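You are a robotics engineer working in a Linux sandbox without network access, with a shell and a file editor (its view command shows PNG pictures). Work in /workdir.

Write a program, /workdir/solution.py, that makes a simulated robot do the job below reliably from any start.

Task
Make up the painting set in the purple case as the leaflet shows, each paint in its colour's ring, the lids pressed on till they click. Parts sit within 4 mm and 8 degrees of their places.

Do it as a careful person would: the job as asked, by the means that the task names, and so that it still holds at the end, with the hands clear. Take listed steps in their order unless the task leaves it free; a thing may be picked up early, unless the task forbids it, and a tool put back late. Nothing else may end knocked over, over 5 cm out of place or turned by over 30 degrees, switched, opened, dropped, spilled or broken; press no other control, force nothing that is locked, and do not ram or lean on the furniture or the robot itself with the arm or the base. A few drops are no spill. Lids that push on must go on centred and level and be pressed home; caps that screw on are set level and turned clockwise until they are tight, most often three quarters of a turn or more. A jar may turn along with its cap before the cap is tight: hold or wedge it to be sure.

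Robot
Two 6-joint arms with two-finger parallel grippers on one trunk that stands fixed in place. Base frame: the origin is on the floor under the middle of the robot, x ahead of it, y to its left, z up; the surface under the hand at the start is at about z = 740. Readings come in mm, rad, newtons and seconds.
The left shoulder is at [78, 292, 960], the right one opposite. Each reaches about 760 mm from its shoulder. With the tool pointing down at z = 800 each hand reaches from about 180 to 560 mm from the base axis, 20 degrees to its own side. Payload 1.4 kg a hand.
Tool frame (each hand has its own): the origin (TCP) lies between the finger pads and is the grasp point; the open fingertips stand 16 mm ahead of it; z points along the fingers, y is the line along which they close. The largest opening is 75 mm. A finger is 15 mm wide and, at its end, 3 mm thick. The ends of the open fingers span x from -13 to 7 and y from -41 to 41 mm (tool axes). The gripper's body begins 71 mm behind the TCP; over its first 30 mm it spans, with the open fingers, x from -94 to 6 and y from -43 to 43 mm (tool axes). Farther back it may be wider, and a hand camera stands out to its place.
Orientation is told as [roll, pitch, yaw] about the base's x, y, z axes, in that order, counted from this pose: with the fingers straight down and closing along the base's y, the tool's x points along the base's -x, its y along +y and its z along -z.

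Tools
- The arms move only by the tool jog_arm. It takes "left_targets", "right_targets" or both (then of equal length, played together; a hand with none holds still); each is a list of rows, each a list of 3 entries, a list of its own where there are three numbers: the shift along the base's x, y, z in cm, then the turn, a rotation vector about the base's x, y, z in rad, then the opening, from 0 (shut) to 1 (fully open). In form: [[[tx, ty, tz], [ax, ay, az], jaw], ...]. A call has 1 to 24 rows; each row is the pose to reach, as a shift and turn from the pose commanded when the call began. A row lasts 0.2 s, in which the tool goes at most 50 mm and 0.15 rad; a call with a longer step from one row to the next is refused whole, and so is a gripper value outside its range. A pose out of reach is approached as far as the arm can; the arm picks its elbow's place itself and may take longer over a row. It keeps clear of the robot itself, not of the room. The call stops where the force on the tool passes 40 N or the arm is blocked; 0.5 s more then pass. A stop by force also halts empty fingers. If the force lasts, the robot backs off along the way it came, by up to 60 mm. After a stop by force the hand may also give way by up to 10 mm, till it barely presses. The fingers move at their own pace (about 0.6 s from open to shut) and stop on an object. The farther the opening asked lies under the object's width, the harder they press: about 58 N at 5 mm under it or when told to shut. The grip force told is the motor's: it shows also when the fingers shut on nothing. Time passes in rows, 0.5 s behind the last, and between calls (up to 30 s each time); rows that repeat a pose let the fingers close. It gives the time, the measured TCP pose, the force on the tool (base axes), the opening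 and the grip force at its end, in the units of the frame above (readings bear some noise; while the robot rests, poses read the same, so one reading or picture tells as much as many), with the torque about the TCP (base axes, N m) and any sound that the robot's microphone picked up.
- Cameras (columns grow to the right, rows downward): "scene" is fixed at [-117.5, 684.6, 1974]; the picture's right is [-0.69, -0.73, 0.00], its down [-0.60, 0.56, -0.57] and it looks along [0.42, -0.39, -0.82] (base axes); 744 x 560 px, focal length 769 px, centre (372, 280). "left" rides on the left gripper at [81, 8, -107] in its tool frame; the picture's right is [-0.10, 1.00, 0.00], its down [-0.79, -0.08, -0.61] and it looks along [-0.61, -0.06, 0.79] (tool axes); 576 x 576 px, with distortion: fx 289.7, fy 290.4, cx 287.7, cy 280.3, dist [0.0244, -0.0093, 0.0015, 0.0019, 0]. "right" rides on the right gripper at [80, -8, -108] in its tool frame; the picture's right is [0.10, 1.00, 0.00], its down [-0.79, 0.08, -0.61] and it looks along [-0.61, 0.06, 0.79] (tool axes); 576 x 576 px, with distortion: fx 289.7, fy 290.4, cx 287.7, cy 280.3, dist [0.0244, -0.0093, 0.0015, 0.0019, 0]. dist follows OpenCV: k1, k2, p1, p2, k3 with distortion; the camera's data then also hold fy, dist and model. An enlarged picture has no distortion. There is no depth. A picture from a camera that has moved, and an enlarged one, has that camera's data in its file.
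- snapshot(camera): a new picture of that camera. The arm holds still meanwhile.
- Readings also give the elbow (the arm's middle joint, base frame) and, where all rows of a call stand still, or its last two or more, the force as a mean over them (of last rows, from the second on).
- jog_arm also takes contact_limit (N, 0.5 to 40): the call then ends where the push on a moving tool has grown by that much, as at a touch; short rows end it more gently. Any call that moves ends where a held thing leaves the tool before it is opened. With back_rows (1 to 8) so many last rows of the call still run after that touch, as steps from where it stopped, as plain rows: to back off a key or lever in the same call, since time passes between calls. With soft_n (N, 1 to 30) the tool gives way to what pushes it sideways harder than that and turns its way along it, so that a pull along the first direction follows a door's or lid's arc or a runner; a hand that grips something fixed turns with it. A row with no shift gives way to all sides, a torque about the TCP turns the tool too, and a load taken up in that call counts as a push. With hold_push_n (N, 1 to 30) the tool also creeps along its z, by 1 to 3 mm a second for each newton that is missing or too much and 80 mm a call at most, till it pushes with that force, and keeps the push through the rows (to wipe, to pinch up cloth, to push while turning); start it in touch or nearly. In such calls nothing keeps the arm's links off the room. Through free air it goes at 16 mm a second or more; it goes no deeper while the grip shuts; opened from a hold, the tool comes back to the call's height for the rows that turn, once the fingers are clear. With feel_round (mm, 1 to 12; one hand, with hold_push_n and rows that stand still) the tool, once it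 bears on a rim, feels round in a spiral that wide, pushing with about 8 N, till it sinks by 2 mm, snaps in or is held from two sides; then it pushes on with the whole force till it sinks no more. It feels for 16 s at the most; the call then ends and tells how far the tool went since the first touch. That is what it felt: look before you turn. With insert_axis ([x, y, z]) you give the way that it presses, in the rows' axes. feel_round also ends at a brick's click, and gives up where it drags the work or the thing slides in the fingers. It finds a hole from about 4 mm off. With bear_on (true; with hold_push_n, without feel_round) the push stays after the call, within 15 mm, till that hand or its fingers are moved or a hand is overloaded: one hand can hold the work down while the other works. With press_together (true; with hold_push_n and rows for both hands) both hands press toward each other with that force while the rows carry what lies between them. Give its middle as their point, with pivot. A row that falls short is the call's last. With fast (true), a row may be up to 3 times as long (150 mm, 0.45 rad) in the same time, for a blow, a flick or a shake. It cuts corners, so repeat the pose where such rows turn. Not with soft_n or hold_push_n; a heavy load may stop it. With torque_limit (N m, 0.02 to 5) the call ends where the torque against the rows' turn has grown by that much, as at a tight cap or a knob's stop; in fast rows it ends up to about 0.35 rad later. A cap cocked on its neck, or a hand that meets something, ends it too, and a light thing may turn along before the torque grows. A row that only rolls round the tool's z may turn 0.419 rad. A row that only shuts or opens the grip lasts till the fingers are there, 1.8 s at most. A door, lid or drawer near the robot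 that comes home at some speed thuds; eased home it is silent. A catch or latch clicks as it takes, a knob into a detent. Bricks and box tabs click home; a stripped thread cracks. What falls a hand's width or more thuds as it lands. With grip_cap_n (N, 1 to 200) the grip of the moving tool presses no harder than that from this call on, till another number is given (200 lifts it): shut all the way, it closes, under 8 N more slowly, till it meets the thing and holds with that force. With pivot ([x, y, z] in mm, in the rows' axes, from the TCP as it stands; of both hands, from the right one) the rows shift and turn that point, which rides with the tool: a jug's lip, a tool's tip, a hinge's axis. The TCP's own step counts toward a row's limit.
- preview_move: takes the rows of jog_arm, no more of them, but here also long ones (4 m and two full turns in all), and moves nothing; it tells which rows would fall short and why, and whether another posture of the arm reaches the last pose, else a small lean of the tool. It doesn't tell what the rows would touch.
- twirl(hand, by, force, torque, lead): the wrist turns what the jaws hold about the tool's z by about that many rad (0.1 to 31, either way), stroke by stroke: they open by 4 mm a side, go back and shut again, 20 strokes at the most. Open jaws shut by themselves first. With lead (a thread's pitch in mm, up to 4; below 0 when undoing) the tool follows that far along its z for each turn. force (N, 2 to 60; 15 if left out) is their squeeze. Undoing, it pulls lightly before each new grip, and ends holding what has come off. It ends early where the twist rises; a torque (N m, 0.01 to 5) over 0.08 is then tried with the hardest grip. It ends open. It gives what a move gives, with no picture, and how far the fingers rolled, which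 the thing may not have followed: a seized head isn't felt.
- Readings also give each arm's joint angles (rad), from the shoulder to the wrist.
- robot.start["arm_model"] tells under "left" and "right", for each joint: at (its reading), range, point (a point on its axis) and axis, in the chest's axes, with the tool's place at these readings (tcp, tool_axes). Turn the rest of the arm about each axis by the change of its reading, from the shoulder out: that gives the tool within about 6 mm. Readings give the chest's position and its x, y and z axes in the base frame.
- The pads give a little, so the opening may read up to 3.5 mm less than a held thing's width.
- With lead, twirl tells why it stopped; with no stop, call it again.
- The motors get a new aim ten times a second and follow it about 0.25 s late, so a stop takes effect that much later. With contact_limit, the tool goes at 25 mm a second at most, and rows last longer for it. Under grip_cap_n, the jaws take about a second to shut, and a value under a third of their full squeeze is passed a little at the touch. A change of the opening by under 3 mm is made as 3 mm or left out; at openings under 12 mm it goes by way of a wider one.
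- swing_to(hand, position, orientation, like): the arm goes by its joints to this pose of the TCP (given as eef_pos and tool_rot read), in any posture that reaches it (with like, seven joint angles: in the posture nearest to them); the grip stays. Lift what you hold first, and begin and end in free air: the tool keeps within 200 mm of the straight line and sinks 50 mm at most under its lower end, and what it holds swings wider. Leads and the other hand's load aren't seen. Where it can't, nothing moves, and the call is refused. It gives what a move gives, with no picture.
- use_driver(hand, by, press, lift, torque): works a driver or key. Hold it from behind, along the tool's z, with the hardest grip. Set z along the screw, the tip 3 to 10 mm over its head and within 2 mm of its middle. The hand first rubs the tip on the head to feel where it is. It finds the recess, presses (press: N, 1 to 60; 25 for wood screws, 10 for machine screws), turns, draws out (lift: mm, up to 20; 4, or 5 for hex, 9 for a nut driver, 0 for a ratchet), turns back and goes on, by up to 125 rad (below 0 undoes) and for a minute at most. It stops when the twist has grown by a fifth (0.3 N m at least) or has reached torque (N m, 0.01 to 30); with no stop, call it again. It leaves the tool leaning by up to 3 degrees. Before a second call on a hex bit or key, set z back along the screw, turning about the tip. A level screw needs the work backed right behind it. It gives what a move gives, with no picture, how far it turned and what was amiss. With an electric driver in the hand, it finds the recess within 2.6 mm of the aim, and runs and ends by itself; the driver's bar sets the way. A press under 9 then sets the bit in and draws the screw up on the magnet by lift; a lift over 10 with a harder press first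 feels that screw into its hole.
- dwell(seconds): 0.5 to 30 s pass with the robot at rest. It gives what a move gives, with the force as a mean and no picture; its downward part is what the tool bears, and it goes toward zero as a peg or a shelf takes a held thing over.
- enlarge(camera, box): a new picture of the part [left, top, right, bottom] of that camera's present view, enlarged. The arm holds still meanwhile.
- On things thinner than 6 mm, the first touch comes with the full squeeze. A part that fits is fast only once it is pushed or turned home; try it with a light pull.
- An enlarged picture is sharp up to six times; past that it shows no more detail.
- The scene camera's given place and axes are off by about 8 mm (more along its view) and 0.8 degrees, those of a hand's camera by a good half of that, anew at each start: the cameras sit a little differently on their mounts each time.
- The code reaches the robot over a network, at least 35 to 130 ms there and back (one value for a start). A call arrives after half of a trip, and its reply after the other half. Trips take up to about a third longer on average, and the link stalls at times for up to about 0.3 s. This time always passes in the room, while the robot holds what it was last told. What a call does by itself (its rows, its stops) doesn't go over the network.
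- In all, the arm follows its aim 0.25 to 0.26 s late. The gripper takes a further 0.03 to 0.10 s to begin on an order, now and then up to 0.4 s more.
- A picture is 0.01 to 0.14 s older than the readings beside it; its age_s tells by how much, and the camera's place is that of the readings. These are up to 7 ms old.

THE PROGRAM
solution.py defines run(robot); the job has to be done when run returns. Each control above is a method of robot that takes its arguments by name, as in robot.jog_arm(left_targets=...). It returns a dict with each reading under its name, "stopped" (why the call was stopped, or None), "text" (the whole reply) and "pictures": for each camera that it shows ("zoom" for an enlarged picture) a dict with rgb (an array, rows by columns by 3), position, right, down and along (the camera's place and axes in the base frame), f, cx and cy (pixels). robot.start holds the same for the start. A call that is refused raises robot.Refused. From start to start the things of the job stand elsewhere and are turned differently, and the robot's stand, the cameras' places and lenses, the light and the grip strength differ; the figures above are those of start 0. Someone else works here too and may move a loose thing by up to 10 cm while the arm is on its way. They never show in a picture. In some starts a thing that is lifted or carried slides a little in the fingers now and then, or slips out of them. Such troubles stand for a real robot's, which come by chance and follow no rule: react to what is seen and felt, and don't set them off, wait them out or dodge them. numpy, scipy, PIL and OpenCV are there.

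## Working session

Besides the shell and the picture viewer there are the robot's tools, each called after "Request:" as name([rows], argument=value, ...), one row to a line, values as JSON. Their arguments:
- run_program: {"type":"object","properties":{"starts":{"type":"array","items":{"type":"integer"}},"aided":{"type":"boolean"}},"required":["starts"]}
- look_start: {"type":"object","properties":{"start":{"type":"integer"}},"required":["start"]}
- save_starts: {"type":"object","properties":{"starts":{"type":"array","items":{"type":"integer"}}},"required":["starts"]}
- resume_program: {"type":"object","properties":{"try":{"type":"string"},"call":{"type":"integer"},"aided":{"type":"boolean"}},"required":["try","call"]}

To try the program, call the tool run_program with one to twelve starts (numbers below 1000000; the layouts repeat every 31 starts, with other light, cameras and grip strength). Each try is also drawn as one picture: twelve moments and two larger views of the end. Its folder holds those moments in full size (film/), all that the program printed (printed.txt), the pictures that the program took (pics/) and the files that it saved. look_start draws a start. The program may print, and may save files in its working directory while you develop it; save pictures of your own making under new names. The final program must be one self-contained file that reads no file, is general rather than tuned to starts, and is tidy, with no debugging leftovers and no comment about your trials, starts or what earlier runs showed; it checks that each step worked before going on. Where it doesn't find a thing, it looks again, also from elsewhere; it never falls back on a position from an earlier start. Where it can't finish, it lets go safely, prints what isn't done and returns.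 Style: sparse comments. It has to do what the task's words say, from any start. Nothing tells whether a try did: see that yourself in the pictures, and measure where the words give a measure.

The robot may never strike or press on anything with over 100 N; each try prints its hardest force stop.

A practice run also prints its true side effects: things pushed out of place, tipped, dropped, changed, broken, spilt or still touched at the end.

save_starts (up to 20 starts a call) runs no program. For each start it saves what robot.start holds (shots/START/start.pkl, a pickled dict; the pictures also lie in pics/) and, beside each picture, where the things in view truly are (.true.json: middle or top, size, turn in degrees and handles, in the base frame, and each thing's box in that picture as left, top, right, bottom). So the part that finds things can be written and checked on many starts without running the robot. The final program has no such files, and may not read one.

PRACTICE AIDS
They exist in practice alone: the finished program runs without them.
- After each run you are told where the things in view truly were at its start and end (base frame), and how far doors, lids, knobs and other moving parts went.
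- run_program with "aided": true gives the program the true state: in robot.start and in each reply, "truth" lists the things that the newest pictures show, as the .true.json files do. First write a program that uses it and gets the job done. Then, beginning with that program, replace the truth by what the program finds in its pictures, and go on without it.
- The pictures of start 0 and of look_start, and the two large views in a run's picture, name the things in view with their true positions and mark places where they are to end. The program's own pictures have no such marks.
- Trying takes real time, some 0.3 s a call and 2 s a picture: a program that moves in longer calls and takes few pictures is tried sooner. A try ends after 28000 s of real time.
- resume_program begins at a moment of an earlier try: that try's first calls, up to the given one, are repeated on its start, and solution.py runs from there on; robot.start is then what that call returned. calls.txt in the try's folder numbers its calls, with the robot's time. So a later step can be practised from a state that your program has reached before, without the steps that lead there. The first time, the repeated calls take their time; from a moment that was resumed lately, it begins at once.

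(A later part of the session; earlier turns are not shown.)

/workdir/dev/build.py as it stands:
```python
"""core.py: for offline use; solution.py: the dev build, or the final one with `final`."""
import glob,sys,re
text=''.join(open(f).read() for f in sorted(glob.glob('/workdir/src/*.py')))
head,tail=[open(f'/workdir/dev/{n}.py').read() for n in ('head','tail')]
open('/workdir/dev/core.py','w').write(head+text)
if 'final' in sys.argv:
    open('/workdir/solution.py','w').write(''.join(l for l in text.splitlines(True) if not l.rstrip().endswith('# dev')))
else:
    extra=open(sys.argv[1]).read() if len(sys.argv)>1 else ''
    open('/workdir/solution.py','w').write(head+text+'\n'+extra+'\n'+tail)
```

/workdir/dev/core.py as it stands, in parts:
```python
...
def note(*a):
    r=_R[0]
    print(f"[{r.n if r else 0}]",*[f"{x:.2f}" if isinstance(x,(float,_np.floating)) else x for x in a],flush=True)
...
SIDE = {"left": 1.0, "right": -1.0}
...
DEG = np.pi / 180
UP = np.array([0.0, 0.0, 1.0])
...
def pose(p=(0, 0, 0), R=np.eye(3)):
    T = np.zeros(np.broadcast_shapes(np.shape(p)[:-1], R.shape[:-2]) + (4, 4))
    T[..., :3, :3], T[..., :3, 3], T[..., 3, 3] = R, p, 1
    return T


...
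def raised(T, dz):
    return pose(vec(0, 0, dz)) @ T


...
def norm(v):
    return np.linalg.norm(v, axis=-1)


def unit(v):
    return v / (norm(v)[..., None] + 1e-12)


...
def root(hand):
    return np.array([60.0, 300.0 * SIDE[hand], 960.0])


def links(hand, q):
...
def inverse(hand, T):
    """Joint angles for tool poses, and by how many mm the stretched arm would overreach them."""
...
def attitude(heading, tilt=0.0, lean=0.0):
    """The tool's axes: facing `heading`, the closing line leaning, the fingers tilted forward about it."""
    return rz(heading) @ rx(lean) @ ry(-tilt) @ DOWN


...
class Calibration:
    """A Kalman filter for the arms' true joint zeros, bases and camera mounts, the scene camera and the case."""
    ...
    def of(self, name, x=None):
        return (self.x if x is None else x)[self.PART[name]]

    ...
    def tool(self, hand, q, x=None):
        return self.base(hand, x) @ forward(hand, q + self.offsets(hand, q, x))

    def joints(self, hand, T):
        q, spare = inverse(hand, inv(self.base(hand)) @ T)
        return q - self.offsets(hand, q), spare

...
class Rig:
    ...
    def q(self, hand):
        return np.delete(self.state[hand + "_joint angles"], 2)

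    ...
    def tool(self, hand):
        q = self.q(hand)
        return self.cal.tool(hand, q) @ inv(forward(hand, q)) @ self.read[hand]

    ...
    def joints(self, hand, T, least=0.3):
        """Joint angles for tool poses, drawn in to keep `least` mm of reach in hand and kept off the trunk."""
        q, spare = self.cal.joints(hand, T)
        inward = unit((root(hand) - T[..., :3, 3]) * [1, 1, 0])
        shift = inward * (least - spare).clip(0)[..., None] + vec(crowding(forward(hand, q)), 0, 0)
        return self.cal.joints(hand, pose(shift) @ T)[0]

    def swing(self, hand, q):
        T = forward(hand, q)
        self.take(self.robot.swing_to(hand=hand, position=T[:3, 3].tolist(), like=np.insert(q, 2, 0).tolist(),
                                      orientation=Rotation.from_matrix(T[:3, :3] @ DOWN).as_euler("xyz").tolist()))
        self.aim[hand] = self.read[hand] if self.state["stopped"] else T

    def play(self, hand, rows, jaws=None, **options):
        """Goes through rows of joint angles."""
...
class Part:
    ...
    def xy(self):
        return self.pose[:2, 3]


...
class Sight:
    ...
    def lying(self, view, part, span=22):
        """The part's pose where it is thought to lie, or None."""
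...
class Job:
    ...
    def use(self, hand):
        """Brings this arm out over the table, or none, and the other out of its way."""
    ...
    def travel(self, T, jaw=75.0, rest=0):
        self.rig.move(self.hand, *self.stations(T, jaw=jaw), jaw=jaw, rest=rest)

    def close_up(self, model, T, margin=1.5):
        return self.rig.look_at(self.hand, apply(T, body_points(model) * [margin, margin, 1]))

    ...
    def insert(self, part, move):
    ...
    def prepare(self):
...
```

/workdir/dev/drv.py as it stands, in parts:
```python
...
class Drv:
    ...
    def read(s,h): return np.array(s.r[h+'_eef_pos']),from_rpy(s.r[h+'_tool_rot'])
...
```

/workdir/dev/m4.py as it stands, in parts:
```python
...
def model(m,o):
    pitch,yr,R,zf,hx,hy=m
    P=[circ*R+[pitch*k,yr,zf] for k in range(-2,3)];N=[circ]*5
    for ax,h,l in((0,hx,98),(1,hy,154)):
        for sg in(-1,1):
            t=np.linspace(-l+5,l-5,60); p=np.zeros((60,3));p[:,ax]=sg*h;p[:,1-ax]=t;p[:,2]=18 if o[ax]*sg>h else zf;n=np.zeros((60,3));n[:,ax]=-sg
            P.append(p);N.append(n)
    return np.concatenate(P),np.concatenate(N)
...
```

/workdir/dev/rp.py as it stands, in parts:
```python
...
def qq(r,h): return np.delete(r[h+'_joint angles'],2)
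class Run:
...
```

Request:
run_program(starts=[6,22], aided=true)

```text
start 6: the program ran to its end; ended at 47 s after 33 calls; force stops 2, the hardest at 40 N; side effects: none; picture: runs/019_start6/film.png
truly, at the start (base frame, mm): painting set case middle [419.0, 75.0, 749.0], turned -90.0 degrees; chunky plaster star middle [629.0, 511.0, 749.0], turned -34.0 degrees; chunky plaster butterfly middle [607.0, 71.0, 749.0], turned 142.0 degrees; chunky plaster daisy middle [295.0, 531.0, 749.0], turned -39.0 degrees; chunky plaster frog middle [581.0, 198.0, 749.0], turned 118.0 degrees; chunky plaster heart middle [251.0, 171.0, 749.0], turned 8.0 degrees; chunky plaster paw middle [551.0, 441.0, 751.0], turned 137.0 degrees; red paint pot middle [502.0, -152.0, 755.0], turned -141.0 degrees; yellow paint pot middle [378.0, -234.0, 755.0], turned -24.0 degrees; green paint pot middle [627.0, -52.0, 755.0], turned -46.0 degrees; blue paint pot middle [264.0, 47.0, 755.0], turned -75.0 degrees; pink paint pot middle [252.0, -224.0, 755.0], turned -60.0 degrees; chunky paint brush middle [272.0, 400.0, 757.0], turned -174.0 degrees; chunky paint brush middle [316.0, 405.0, 757.0], turned -174.0 degrees; paint pot lid middle [249.0, -68.0, 746.0], turned 59.0 degrees; paint pot lid middle [660.0, -230.0, 746.0], turned -151.0 degrees
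truly, at the end (base frame, mm): painting set case middle [419.0, 75.0, 749.0], turned -90.0 degrees; chunky plaster star middle [629.0, 511.0, 749.0], turned -34.0 degrees; chunky plaster butterfly middle [607.0, 71.0, 749.0], turned 142.0 degrees; chunky plaster daisy middle [295.0, 531.0, 749.0], turned -39.0 degrees; chunky plaster frog middle [581.0, 198.0, 749.0], turned 118.0 degrees; chunky plaster heart middle [251.0, 171.0, 749.0], turned 8.0 degrees; chunky plaster paw middle [551.0, 441.0, 751.0], turned 137.0 degrees; red paint pot middle [502.0, -152.0, 755.0], turned -141.0 degrees; yellow paint pot middle [378.0, -234.0, 755.0], turned -24.0 degrees; green paint pot middle [627.0, -52.0, 755.0], turned -46.0 degrees; blue paint pot middle [264.0, 47.0, 755.0], turned -75.0 degrees; pink paint pot middle [252.0, -224.0, 755.0], turned -60.0 degrees; chunky paint brush middle [272.0, 400.0, 757.0], turned -174.0 degrees; chunky paint brush middle [316.0, 405.0, 757.0], turned -174.0 degrees; paint pot lid middle [249.0, -68.0, 746.0], turned 59.0 degrees; paint pot lid middle [660.0, -230.0, 746.0], turned -151.0 degrees
 0.58] [1.321 0.518 0.524] [-13.8  -6.3 -24.2] [-32.9, -10.0, -2.4] 
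[12] STOP
[12] left [1.4 0.3 0.6] [1.344 0.506 0.538] [-17.5  -8.  -35.8] [9.3, 4.0, -0.8] stopped in row 2 (left hand): the force on the tool passed its limit at 40 N (the readings are from 
[13] STOP
[13] left [1.34 0.42 0.54] [1.332 0.49  0.546] [-12.1  -7.  -23.5] [5.8, 2.1, -0.7] stopped in row 4 (left hand): the force on the tool passed its limit at 40 N (the readings are from 
[14] left [1.25 0.6  0.45] [1.257 0.571 0.464] [ 2.8 -0.8  4.8] [9.3, 2.0, 0.9] stops so far: 2, the hardest at 40 N
[15] left hand would fall short: row 8, 9, 10, 11 (row 8: the arm is stretched; short by 3.0 mm and 0.0 rad; no clear posture reaches the last pose from here; it does with the tool turned by [0.332, -0.279, 0.279] rad about the base axes)
[16] swing [1.325 0.45  0.525] [1.281 0.489 0.487] [ 5.2 -0.1 18.8] [-9.7, -3.3, 0.1] None
[17] swing [1.375 0.35  0.575] [1.351 0.447 0.546] [ -7.9  -4.5 -18.8] [-37.1, -11.3, 1.1] None
[20] right [1.225 0.65  0.425] [1.241 0.606 0.449] [3.3 0.2 4.1] [5.7, -0.7, 1.5] stops so far: 2, the hardest at 40 N
[21] right [1.26 0.58 0.46] [1.269 0.553 0.475] [1.7 0.7 2.7] [0.9, -0.2, 0.6] stops so far: 2, the hardest at 40 N
[22] right [1.28 0.54 0.48] [1.286 0.524 0.489] [1.2 1.1 1.3] [-0.7, -0.3, 1.0] stops so far: 2, the hardest at 40 N
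[23] right [1.3 0.5 0.5] [1.307 0.48  0.51 ] [1.5 0.8 1.8] [0.2, 0.0, -0.5] stops so far: 2, the hardest at 40 N
[24] right [1.32 0.46 0.52] [1.346 0.407 0.552] [ 0.7  0.9 -0.2] [4.6, -1.5, 0.2] stops so far: 2, the hardest at 40 N
[25] right [1.34 0.42 0.54] [1.346 0.408 0.552] [-0.4  1.1 -0.2] [4.5, -0.8, 0.6] stops so far: 2, the hardest at 40 N
[26] right [1.36 0.38 0.56] [1.356 0.396 0.557] [-1.6  1.4 -3.7] [-1.5, -0.2, 0.3] stops so far: 2, the hardest at 40 N
[27] right [1.38 0.34 0.58] [1.358 0.396 0.557] [-2.2  1.6 -3.6] [-0.4, 1.0, -0.1] stops so far: 2, the hardest at 40 N
[28] right [1.4 0.3 0.6] [1.375 0.353 0.576] [-0.7  1.6 -1.6] [1.3, 0.0, 0.2] stops so far: 2, the hardest at 40 N
[29] right [1.34 0.42 0.54] [1.333 0.452 0.531] [-2.4  1.9 -6.1] [-7.9, 1.7, -0.5] stops so far: 2, the hardest at 40 N
[30] right [1.25 0.6  0.45] [1.215 0.656 0.424] [-1.6  1.7  5.1] [-13.6, 4.3, -0.5] stops so far: 2, the hardest at 40 N
[31] swing [1.325 0.45  0.525] [1.337 0.445 0.545] [-3.7  2.7 -8.4] [-0.4, 0.7, -0.4] None
[32] swing [1.375 0.35  0.575] [1.377 0.372 0.579] [ -4.7   2.6 -11.1] [3.4, -0.8, -0.4] None
[33] clock 46.60

start 22: the program ran to its end; ended at 46 s after 33 calls; force stops 7, the hardest at 40 N; side effects: none; picture: runs/019_start22/film.png
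truly, at the start (base frame, mm): painting set case middle [447.0, -70.0, 749.0], turned 86.0 degrees; chunky plaster star middle [423.0, 165.0, 752.0], turned -60.0 degrees; chunky plaster butterfly middle [273.0, 87.0, 749.0], turned -173.0 degrees; chunky plaster daisy middle [633.0, 242.0, 749.0], turned 116.0 degrees; chunky plaster frog middle [633.0, 120.0, 749.0], turned 19.0 degrees; chunky plaster heart middle [650.0, 365.0, 749.0], turned 149.0 degrees; red paint pot middle [549.0, -357.0, 755.0], turned 23.0 degrees; yellow paint pot middle [576.0, -422.0, 755.0], turned 154.0 degrees; green paint pot middle [474.0, -550.0, 755.0], turned -61.0 degrees; blue paint pot middle [238.0, -350.0, 755.0], turned 153.0 degrees; pink paint pot middle [346.0, -301.0, 755.0], turned -79.0 degrees; chunky paint brush middle [268.0, 197.0, 757.0], turned 177.0 degrees; chunky paint brush middle [312.0, 195.0, 757.0], turned 177.0 degrees; paint pot lid middle [269.0, -412.0, 746.0], turned 76.0 degrees; paint pot lid middle [487.0, -449.0, 746.0], turned 125.0 degrees; paint pot lid middle [354.0, -448.0, 746.0], turned -79.0 degrees
truly, at the end (base frame, mm): painting set case middle [447.0, -70.0, 749.0], turned 86.0 degrees; chunky plaster star middle [423.0, 165.0, 752.0], turned -60.0 degrees; chunky plaster butterfly middle [273.0, 87.0, 749.0], turned -173.0 degrees; chunky plaster daisy middle [633.0, 242.0, 749.0], turned 116.0 degrees; chunky plaster frog middle [633.0, 120.0, 749.0], turned 19.0 degrees; chunky plaster heart middle [650.0, 365.0, 749.0], turned 149.0 degrees; chunky plaster paw middle [357.0, 441.0, 749.0], turned -37.0 degrees; red paint pot middle [549.0, -357.0, 755.0], turned 23.0 degrees; yellow paint pot middle [576.0, -422.0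, 755.0], turned 154.0 degrees; green paint pot middle [474.0, -550.0, 755.0], turned -61.0 degrees; blue paint pot middle [238.0, -350.0, 755.0], turned 153.0 degrees; pink paint pot middle [346.0, -301.0, 755.0], turned -79.0 degrees; chunky paint brush middle [268.0, 197.0, 757.0], turned 177.0 degrees; chunky paint brush middle [312.0, 195.0, 757.0], turned 177.0 degrees; paint pot lid middle [269.0, -412.0, 746.0], turned 76.0 degrees; paint pot lid middle [487.0, -449.0, 746.0], turned 125.0 degrees
3.8, 0.2] 
[14] left [1.25 0.6  0.45] [1.211 0.637 0.419] [ 2.1  2.  15.1] [-12.9, -4.0, 0.8] 
[15] left hand would fall short: row 9, 10, 11 (row 9: the arm is stretched; short by 4.0 mm and 0.0 rad; no clear posture reaches the last pose from here; it does with the tool turned by [0.349, -0.279, 0.279] rad about the base axes)
[16] swing [1.325 0.45  0.525] [1.33  0.457 0.534] [-4.2  0.6 -7.7] [-8.1, -2.3, 1.3] None
[17] swing [1.375 0.35  0.575] [1.407 0.354 0.597] [ -9.2  -1.7 -25.7] [5.3, 2.4, -1.9] None
[20] right [1.225 0.65  0.425] [1.223 0.66  0.415] [-0.1 -1.  -0.7] [-11.1, 4.1, -0.2] 
[21] right [1.26 0.58 0.46] [1.264 0.59  0.461] [-2.4 -0.1 -6.2] [-8.5, 2.7, -0.7] 
[22] right [1.28 0.54 0.48] [1.279 0.536 0.476] [ 1.7 -0.8  3.3] [-6.5, 2.0, -0.2] 
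[23] right [1.3 0.5 0.5] [1.292 0.527 0.492] [-2.3  0.6 -3.5] [-17.8, 5.7, -1.4] 
[24] STOP
[24] right [1.32 0.46 0.52] [1.325 0.524 0.513] [-11.4   4.3 -27.5] [10.0, -3.5, -1.2] stopped in row 3 (right hand): the force on the tool passed its limit at 40 N (the readings are from
[25] STOP
[25] right [1.34 0.42 0.54] [1.333 0.527 0.524] [-16.3   5.6 -35.4] [3.6, -1.1, -3.0] stopped in row 3 (right hand): the force on the tool passed its limit at 40 N (the readings are from
[26] STOP
[26] right [1.36 0.38 0.56] [1.326 0.51  0.531] [-13.6   5.3 -24.6] [4.7, -2.2, -1.1] stopped in row 3 (right hand): the force on the tool passed its limit at 40 N (the readings are from
[27] STOP
[27] right [1.38 0.34 0.58] [1.368 0.513 0.564] [-28.1   9.5 -56.7] [0.5, -0.5, -3.2] stopped in row 3 (right hand): the force on the tool passed its limit at 40 N (the readings are from
[28] STOP
[28] right [1.4 0.3 0.6] [1.339 0.532 0.534] [-22.    8.  -42.6] [5.6, -1.6, -2.9] stopped in row 3 (right hand): the force on the tool passed its limit at 40 N (the readings are from
[29] STOP
[29] right [1.34 0.42 0.54] [1.309 0.529 0.515] [-11.4   3.3 -18.8] [-1.2, 0.2, -1.4] stopped in row 4 (right hand): the force on the tool passed its limit at 40 N (the readings are from
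[30] right [1.25 0.6  0.45] [1.23  0.621 0.429] [2.1 0.4 6.8] [10.6, -3.1, -0.4] stops so far: 6, the hardest at 40 N
[31] swing [1.325 0.45  0.525] [1.285 0.503 0.473] [ 4.6 -2.  13.7] [-14.0, 4.1, 0.6] None
[32] swing [1.375 0.35  0.575] [1.346 0.506 0.52 ] [-14.6   4.3 -34.9] [4.4, -1.4, -1.3] stopped (right hand): the force on the tool passed its limit at 40 N (the readings are from after the stop); the commanded pose is now the measured one
[33] clock 45.60
```

```bash
cd /workdir; for s in 6 22; do cut -c1-120 runs/019_start$s/printed.txt; done
```

```text
[4] left [1.225 0.65  0.425] [1.232 0.656 0.419] [ 0.2 -4.2 -5.9] [-8.9, -2.5, -0.4] 
[5] left [1.26 0.58 0.46] [1.244 0.6   0.442] [ 2.1 -3.4  4.1] [-10.1, -3.5, -1.0] 
[6] left [1.28 0.54 0.48] [1.271 0.555 0.466] [ 2.  -3.2  2. ] [-6.7, -2.5, -1.1] 
[7] left [1.3 0.5 0.5] [1.278 0.536 0.475] [ 1.7 -3.1  4.1] [-4.8, -2.0, 0.6] 
[8] left [1.32 0.46 0.52] [1.285 0.517 0.485] [ 0.9 -3.2  5.2] [-5.9, -2.5, 0.6] 
[9] left [1.34 0.42 0.54] [1.312 0.478 0.506] [-0.4 -2.4 -0.1] [-8.5, -3.0, -0.8] 
[10] left [1.36 0.38 0.56] [1.321 0.518 0.524] [-13.2  -6.2 -24.3] [-31.6, -10.2, -2.7] 
[11] left [1.38 0.34 0.58] [1.321 0.518 0.524] [-13.8  -6.3 -24.2] [-32.9, -10.0, -2.4] 
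[12] STOP
[12] left [1.4 0.3 0.6] [1.344 0.506 0.538] [-17.5  -8.  -35.8] [9.3, 4.0, -0.8] stopped in row 2 (left hand): the force
[13] STOP
[13] left [1.34 0.42 0.54] [1.332 0.49  0.546] [-12.1  -7.  -23.5] [5.8, 2.1, -0.7] stopped in row 4 (left hand): the fo
[14] left [1.25 0.6  0.45] [1.257 0.571 0.464] [ 2.8 -0.8  4.8] [9.3, 2.0, 0.9] stops so far: 2, the hardest at 40 N
[15] left hand would fall short: row 8, 9, 10, 11 (row 8: the arm is stretched; short by 3.0 mm and 0.0 rad; no clear po
[16] swing [1.325 0.45  0.525] [1.281 0.489 0.487] [ 5.2 -0.1 18.8] [-9.7, -3.3, 0.1] None
[17] swing [1.375 0.35  0.575] [1.351 0.447 0.546] [ -7.9  -4.5 -18.8] [-37.1, -11.3, 1.1] None
[20] right [1.225 0.65  0.425] [1.241 0.606 0.449] [3.3 0.2 4.1] [5.7, -0.7, 1.5] stops so far: 2, the hardest at 40 N
[21] right [1.26 0.58 0.46] [1.269 0.553 0.475] [1.7 0.7 2.7] [0.9, -0.2, 0.6] stops so far: 2, the hardest at 40 N
[22] right [1.28 0.54 0.48] [1.286 0.524 0.489] [1.2 1.1 1.3] [-0.7, -0.3, 1.0] stops so far: 2, the hardest at 40 N
[23] right [1.3 0.5 0.5] [1.307 0.48  0.51 ] [1.5 0.8 1.8] [0.2, 0.0, -0.5] stops so far: 2, the hardest at 40 N
[24] right [1.32 0.46 0.52] [1.346 0.407 0.552] [ 0.7  0.9 -0.2] [4.6, -1.5, 0.2] stops so far: 2, the hardest at 40 N
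[25] right [1.34 0.42 0.54] [1.346 0.408 0.552] [-0.4  1.1 -0.2] [4.5, -0.8, 0.6] stops so far: 2, the hardest at 40 N
[26] right [1.36 0.38 0.56] [1.356 0.396 0.557] [-1.6  1.4 -3.7] [-1.5, -0.2, 0.3] stops so far: 2, the hardest at 40 N
[27] right [1.38 0.34 0.58] [1.358 0.396 0.557] [-2.2  1.6 -3.6] [-0.4, 1.0, -0.1] stops so far: 2, the hardest at 40 N
[28] right [1.4 0.3 0.6] [1.375 0.353 0.576] [-0.7  1.6 -1.6] [1.3, 0.0, 0.2] stops so far: 2, the hardest at 40 N
[29] right [1.34 0.42 0.54] [1.333 0.452 0.531] [-2.4  1.9 -6.1] [-7.9, 1.7, -0.5] stops so far: 2, the hardest at 40 N
[30] right [1.25 0.6  0.45] [1.215 0.656 0.424] [-1.6  1.7  5.1] [-13.6, 4.3, -0.5] stops so far: 2, the hardest at 40 N
[31] swing [1.325 0.45  0.525] [1.337 0.445 0.545] [-3.7  2.7 -8.4] [-0.4, 0.7, -0.4] None
[32] swing [1.375 0.35  0.575] [1.377 0.372 0.579] [ -4.7   2.6 -11.1] [3.4, -0.8, -0.4] None
[33] clock 46.60
[4] left [1.225 0.65  0.425] [1.215 0.641 0.431] [1.8 1.3 9.4] [5.6, 1.9, 0.3] 
[5] left [1.26 0.58 0.46] [1.248 0.59  0.457] [-0.1  0.6  4.9] [3.6, 0.5, 1.0] 
[6] left [1.28 0.54 0.48] [1.279 0.538 0.478] [0.9 1.2 2.4] [4.0, 0.6, 0.2] 
[7] left [1.3 0.5 0.5] [1.302 0.494 0.504] [-0.2  0.8  0.9] [5.9, 2.4, 1.1] 
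[8] left [1.32 0.46 0.52] [1.335 0.445 0.532] [-1.5  0.5 -5.6] [6.5, 1.9, 0.2] 
[9] left [1.34 0.42 0.54] [1.375 0.393 0.56 ] [ -3.7   0.  -15.6] [7.4, 1.8, -1.7] 
[10] left [1.36 0.38 0.56] [1.375 0.393 0.56 ] [ -4.7  -0.3 -15.9] [8.2, 2.2, -0.8] 
[11] left [1.38 0.34 0.58] [1.398 0.356 0.578] [ -4.7  -0.2 -17.6] [6.8, 1.5, -1.2] 
[12] left [1.4 0.3 0.6] [1.398 0.356 0.578] [ -5.1  -0.4 -17.4] [6.9, 2.0, -2.3] 
[13] left [1.34 0.42 0.54] [1.304 0.475 0.513] [-0.4  0.6  6. ] [-11.3, -3.8, 0.2] 
[14] left [1.25 0.6  0.45] [1.211 0.637 0.419] [ 2.1  2.  15.1] [-12.9, -4.0, 0.8] 
[15] left hand would fall short: row 9, 10, 11 (row 9: the arm is stretched; short by 4.0 mm and 0.0 rad; no clear postu
[16] swing [1.325 0.45  0.525] [1.33  0.457 0.534] [-4.2  0.6 -7.7] [-8.1, -2.3, 1.3] None
[17] swing [1.375 0.35  0.575] [1.407 0.354 0.597] [ -9.2  -1.7 -25.7] [5.3, 2.4, -1.9] None
[20] right [1.225 0.65  0.425] [1.223 0.66  0.415] [-0.1 -1.  -0.7] [-11.1, 4.1, -0.2] 
[21] right [1.26 0.58 0.46] [1.264 0.59  0.461] [-2.4 -0.1 -6.2] [-8.5, 2.7, -0.7] 
[22] right [1.28 0.54 0.48] [1.279 0.536 0.476] [ 1.7 -0.8  3.3] [-6.5, 2.0, -0.2] 
[23] right [1.3 0.5 0.5] [1.292 0.527 0.492] [-2.3  0.6 -3.5] [-17.8, 5.7, -1.4] 
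[24] STOP
[24] right [1.32 0.46 0.52] [1.325 0.524 0.513] [-11.4   4.3 -27.5] [10.0, -3.5, -1.2] stopped in row 3 (right hand): th
[25] STOP
[25] right [1.34 0.42 0.54] [1.333 0.527 0.524] [-16.3   5.6 -35.4] [3.6, -1.1, -3.0] stopped in row 3 (right hand): the
[26] STOP
[26] right [1.36 0.38 0.56] [1.326 0.51  0.531] [-13.6   5.3 -24.6] [4.7, -2.2, -1.1] stopped in row 3 (right hand): the
[27] STOP
[27] right [1.38 0.34 0.58] [1.368 0.513 0.564] [-28.1   9.5 -56.7] [0.5, -0.5, -3.2] stopped in row 3 (right hand): the
[28] STOP
[28] right [1.4 0.3 0.6] [1.339 0.532 0.534] [-22.    8.  -42.6] [5.6, -1.6, -2.9] stopped in row 3 (right hand): the fo
[29] STOP
[29] right [1.34 0.42 0.54] [1.309 0.529 0.515] [-11.4   3.3 -18.8] [-1.2, 0.2, -1.4] stopped in row 4 (right hand): the
[30] right [1.25 0.6  0.45] [1.23  0.621 0.429] [2.1 0.4 6.8] [10.6, -3.1, -0.4] stops so far: 6, the hardest at 40 N
[31] swing [1.325 0.45  0.525] [1.285 0.503 0.473] [ 4.6 -2.  13.7] [-14.0, 4.1, 0.6] None
[32] swing [1.375 0.35  0.575] [1.346 0.506 0.52 ] [-14.6   4.3 -34.9] [4.4, -1.4, -1.3] stopped (right hand): the force
[33] clock 45.60
```

```bash
cd /workdir; cat > /tmp/a.py <<'E'
import sys; sys.path.insert(0,'/workdir/dev')
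from rp import *
for run in ('018_start6','018_start12','018_start22'):
    R=Run(run); x=R.fits[-1]['x']
    for h in SIDE:
        v=x[Calibration.PART[h]]; print(run,h,v[:6]/DEG,v[6:9],v[9:11]/DEG,v[11:14],v[14:]/DEG)
    print('   case',x[40:42],x[42]/DEG)
np.set_printoptions(precision=3)
for run in ('019_start6','019_start22'):
    R=Run(run)
    for n,l in R.L.items():
        if l['call']!='jog_arm': continue
        h='left' if 'left_targets' in l['kw'] else 'right'; r=l['r']; q=qq(r,h)
        L=links(h,q); F=np.array(r[h+'_force']); M=np.array(r[h+'_ft_torque']); p=L[5][:3,3]
        tau=[ (np.cross((p-L[j][:3,3])/1000,F)+M)@L[j][:3,1] for j in (1,2,3)]
        print(run[4:],n,h,q[1:4],np.array(tau),'dt',round(r['clock']-R.L[n-1]['r']['clock'],1), np.array(r[h+'_elbow'])-L[2][:3,3])
E
python3 /tmp/a.py; grep -o "painting set case middle[^;]*" runs/018_start*/*.txt | head
```

```text
018_start6 left [ 0.1  0.6  0.5  3.6 -0.3  0.3] [19.9 -1.7 -1.4] [-0.1 -1.2] [ 0.2 -0.5 -4.5] [-0.4  0.3  0.2]
018_start6 right [-0.8  0.7 -0.1 -3.  -2.8 -0.3] [-12.1  -7.    0.5] [ 0.  -1.1] [-2.6  2.2  2.6] [0.  0.2 0.2]
   case [422.   68.5] -90.16069662240245
018_start12 left [-0.2  0.5 -0.1  0.5 -0.8  1.8] [-4.2  7.8 -1.5] [-0.1 -1. ] [ 3.6 -0.   2.6] [-0.1 -0.2 -0.1]
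018_start12 right [ 0.8  0.6 -0.1  4.7  1.  -3.8] [15.4  6.6 -5.3] [ 0.2 -1.2] [ 3.7  3.5 -3.7] [0.3 0.4 0.3]
   case [361.5 -18.7] -89.27525786532296
018_start22 left [ 0.3  0.8 -0.4 -4.1  2.1 -0.4] [-14.3  -5.9   1. ] [-0.2 -1.1] [ 3.7  5.  -6.5] [-0.1  0.6 -0.2]
018_start22 right [-0.2  0.9  0.2  4.7 -0.7 -0.1] [25.  -5.5 -3.1] [-0.  -1.5] [-0.9  1.6 -2.4] [ 0.2 -0.3 -0.5]
   case [452.2 -73.5] 85.3562311076796
start6 4 left [1.232 0.656 0.419] [1.313 2.025 1.745] dt 1.8 [-0.329  0.308  0.259]
start6 5 left [1.244 0.6   0.442] [1.803 2.458 2.117] dt 1.3 [ 0.38   0.109 -0.647]
start6 6 left [1.271 0.555 0.466] [1.477 1.756 1.451] dt 1.4 [ 0.277  0.475 -0.066]
start6 7 left [1.278 0.536 0.475] [0.149 0.694 0.842] dt 1.4 [ 0.119 -0.203 -0.298]
start6 8 left [1.285 0.517 0.485] [0.291 0.918 1.083] dt 1.4 [-0.486 -0.557 -0.327]
start6 9 left [1.312 0.478 0.506] [1.558 1.962 1.808] dt 1.3 [-0.159 -0.741  0.338]
start6 10 left [1.321 0.518 0.524] [6.481 7.957 7.041] dt 1.4 [ 0.369  0.085 -0.363]
start6 11 left [1.321 0.518 0.524] [6.46  8.09  7.242] dt 1.4 [ 0.369  0.085 -0.363]
start6 12 left [1.344 0.506 0.538] [-0.988 -1.791 -1.894] dt 0.9 [-0.163  0.395 -0.262]
start6 13 left [1.332 0.49  0.546] [-0.328 -0.892 -1.051] dt 1.2 [ 0.336 -0.392  0.455]
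start6 14 left [1.257 0.571 0.464] [-1.595 -2.142 -1.874] dt 1.4 [-0.139 -0.341 -0.589]
start6 20 right [1.241 0.606 0.449] [-1.555 -1.664 -1.235] dt 1.8 [0.017 0.208 0.704]
start6 21 right [1.269 0.553 0.475] [-0.494 -0.415 -0.261] dt 1.4 [ 0.023 -0.018 -0.47 ]
start6 22 right [1.286 0.524 0.489] [-0.594 -0.297 -0.045] dt 1.3 [-0.317  0.463 -0.174]
start6 23 right [1.307 0.48  0.51 ] [0.32  0.179 0.052] dt 1.4 [ 0.147 -0.196  0.263]
start6 24 right [1.346 0.407 0.552] [-0.597 -0.83  -0.851] dt 1.4 [0.067 0.435 0.252]
start6 25 right [1.346 0.408 0.552] [-0.885 -0.997 -0.911] dt 1.4 [0.067 0.435 0.252]
start6 26 right [1.356 0.396 0.557] [0.01  0.165 0.261] dt 1.3 [ 0.217 -0.396 -0.171]
start6 27 right [1.358 0.396 0.557] [0.125 0.137 0.121] dt 1.4 [ 0.109 -0.363  0.345]
start6 28 right [1.375 0.353 0.576] [-0.264 -0.276 -0.252] dt 1.4 [ 0.339  0.104 -0.361]
start6 29 right [1.333 0.452 0.531] [1.344 1.716 1.643] dt 1.4 [-0.281  0.204 -0.088]
start6 30 right [1.215 0.656 0.424] [1.914 3.101 2.76 ] dt 1.3 [ 0.223 -0.37  -0.161]
start22 4 left [1.215 0.641 0.431] [-0.79  -1.259 -1.117] dt 1.8 [-0.361 -0.552  0.239]
start22 5 left [1.248 0.59  0.457] [-1.023 -1.073 -0.796] dt 1.4 [-0.39   0.102  0.354]
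start22 6 left [1.279 0.538 0.478] [-0.583 -0.836 -0.779] dt 1.3 [ 0.507 -0.151 -0.046]
start22 7 left [1.302 0.494 0.504] [-1.427 -1.592 -1.339] dt 1.4 [-0.096 -0.651  0.189]
start22 8 left [1.335 0.445 0.532] [-0.856 -1.222 -1.224] dt 1.4 [-0.173 -0.297  0.125]
start22 9 left [1.375 0.393 0.56 ] [ 0.143 -0.688 -1.198] dt 1.4 [-0.431  0.03  -0.361]
start22 10 left [1.375 0.393 0.56 ] [-0.54  -1.182 -1.476] dt 1.3 [-0.431  0.03  -0.361]
start22 11 left [1.398 0.356 0.578] [-0.087 -0.714 -1.116] dt 1.4 [-0.194 -0.201 -0.392]
start22 12 left [1.398 0.356 0.578] [ 0.6   -0.324 -1.006] dt 1.4 [-0.294 -0.301  0.708]
start22 13 left [1.304 0.475 0.513] [1.168 2.049 2.195] dt 1.4 [-0.33   0.308  0.298]
start22 14 left [1.211 0.637 0.419] [0.76  2.213 2.289] dt 1.3 [ 0.092 -0.542  0.05 ]
start22 20 right [1.223 0.66  0.415] [1.471 2.485 2.22 ] dt 1.8 [ 0.044 -0.231 -0.078]
start22 21 right [1.264 0.59  0.461] [1.604 2.138 1.865] dt 1.3 [-0.278 -0.096  0.47 ]
start22 22 right [1.279 0.536 0.476] [0.832 1.298 1.241] dt 1.4 [0.507 0.051 0.254]
start22 23 right [1.292 0.527 0.492] [3.126 4.129 3.738] dt 1.4 [-0.315  0.438  0.448]
start22 24 right [1.325 0.524 0.513] [-0.681 -1.669 -1.87 ] dt 1.1 [ 0.165 -0.417 -0.239]
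start22 25 right [1.333 0.527 0.524] [ 1.447  0.443 -0.266] dt 1.1 [-0.318 -0.268 -0.288]
start22 26 right [1.326 0.51  0.531] [ 0.101 -0.509 -0.754] dt 1.2 [0.141 0.174 0.017]
start22 27 right [1.368 0.513 0.564] [1.942 1.081 0.287] dt 1.0 [-0.311 -0.104 -0.272]
start22 28 right [1.339 0.532 0.534] [ 1.007 -0.091 -0.734] dt 1.1 [0.367 0.412 0.352]
start22 29 right [1.309 0.529 0.515] [1.149 0.875 0.513] dt 1.4 [0.278 0.269 0.673]
start22 30 right [1.23  0.621 0.429] [-0.931 -2.005 -1.994] dt 1.4 [-0.069 -0.073 -0.339]
```

```bash
cd /workdir; cat > dev/e7.py <<'E'
def _run(self):
    self.prepare(); rig=self.rig; np.set_printoptions(precision=2)
    for hand in SIDE:
        note(hand,self.cal.of(hand)[6:9],self.cal.of(hand)[:6]/DEG)
        parts=[p for p in self.world.parts if p.model.name!='brush' and p.xy[0]>500]
        part=min(parts,key=lambda p:abs(norm(p.xy-root(hand)[:2])-625))
        self.use(hand); d=unit((part.pose[:3,3]-root(hand))*[1,1,0]); az=np.arctan2(d[1],d[0])
        for tilt in range(60,0,-1):
            T0=pose(part.pose[:3,3]+UP*85,attitude(az,tilt*DEG))
            if self.cal.joints(hand,T0)[1]<8: break
        s=np.linspace(-90,30,1201); sp=self.cal.joints(hand,pose(s[:,None]*d)@T0)[1]
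        first=None
        for k,spare in enumerate((70,60,45,35,28,22,17,13,10,8,6,4.5,3,2,1,0.3)):
            T=pose(np.interp(-spare,-sp,s)*d)@T0
            try:
                if k==0: self.travel(T,rest=4)
                else: rig.play(hand,[self.cal.joints(hand,T)[0]]*4)
            except Setback as e: note('STOP'); break
            seen=self.sight.lying(self.close_up(part.model,part.pose,3),part)
            if seen is None: continue
            first=seen if first is None else first
            e=(seen-first)[:3,3]; m=(rig.tool(hand)-T)[:3,3]
            note('X',hand,part.model.name,tilt,'spare',spare,'read',inverse(hand,rig.read[hand])[1],'q3',rig.q(hand)[2],'app',e@d,e[2],'miss',m@d,m[2],'F',np.array(rig.state[hand+'_force'])@d)
        rig.swing(hand,self.cal.joints(hand,raised(pose(-100*d)@T0,50))[0])
Job.run=_run
E
python3 dev/build.py dev/e7.py
```

```text
(no output)
```

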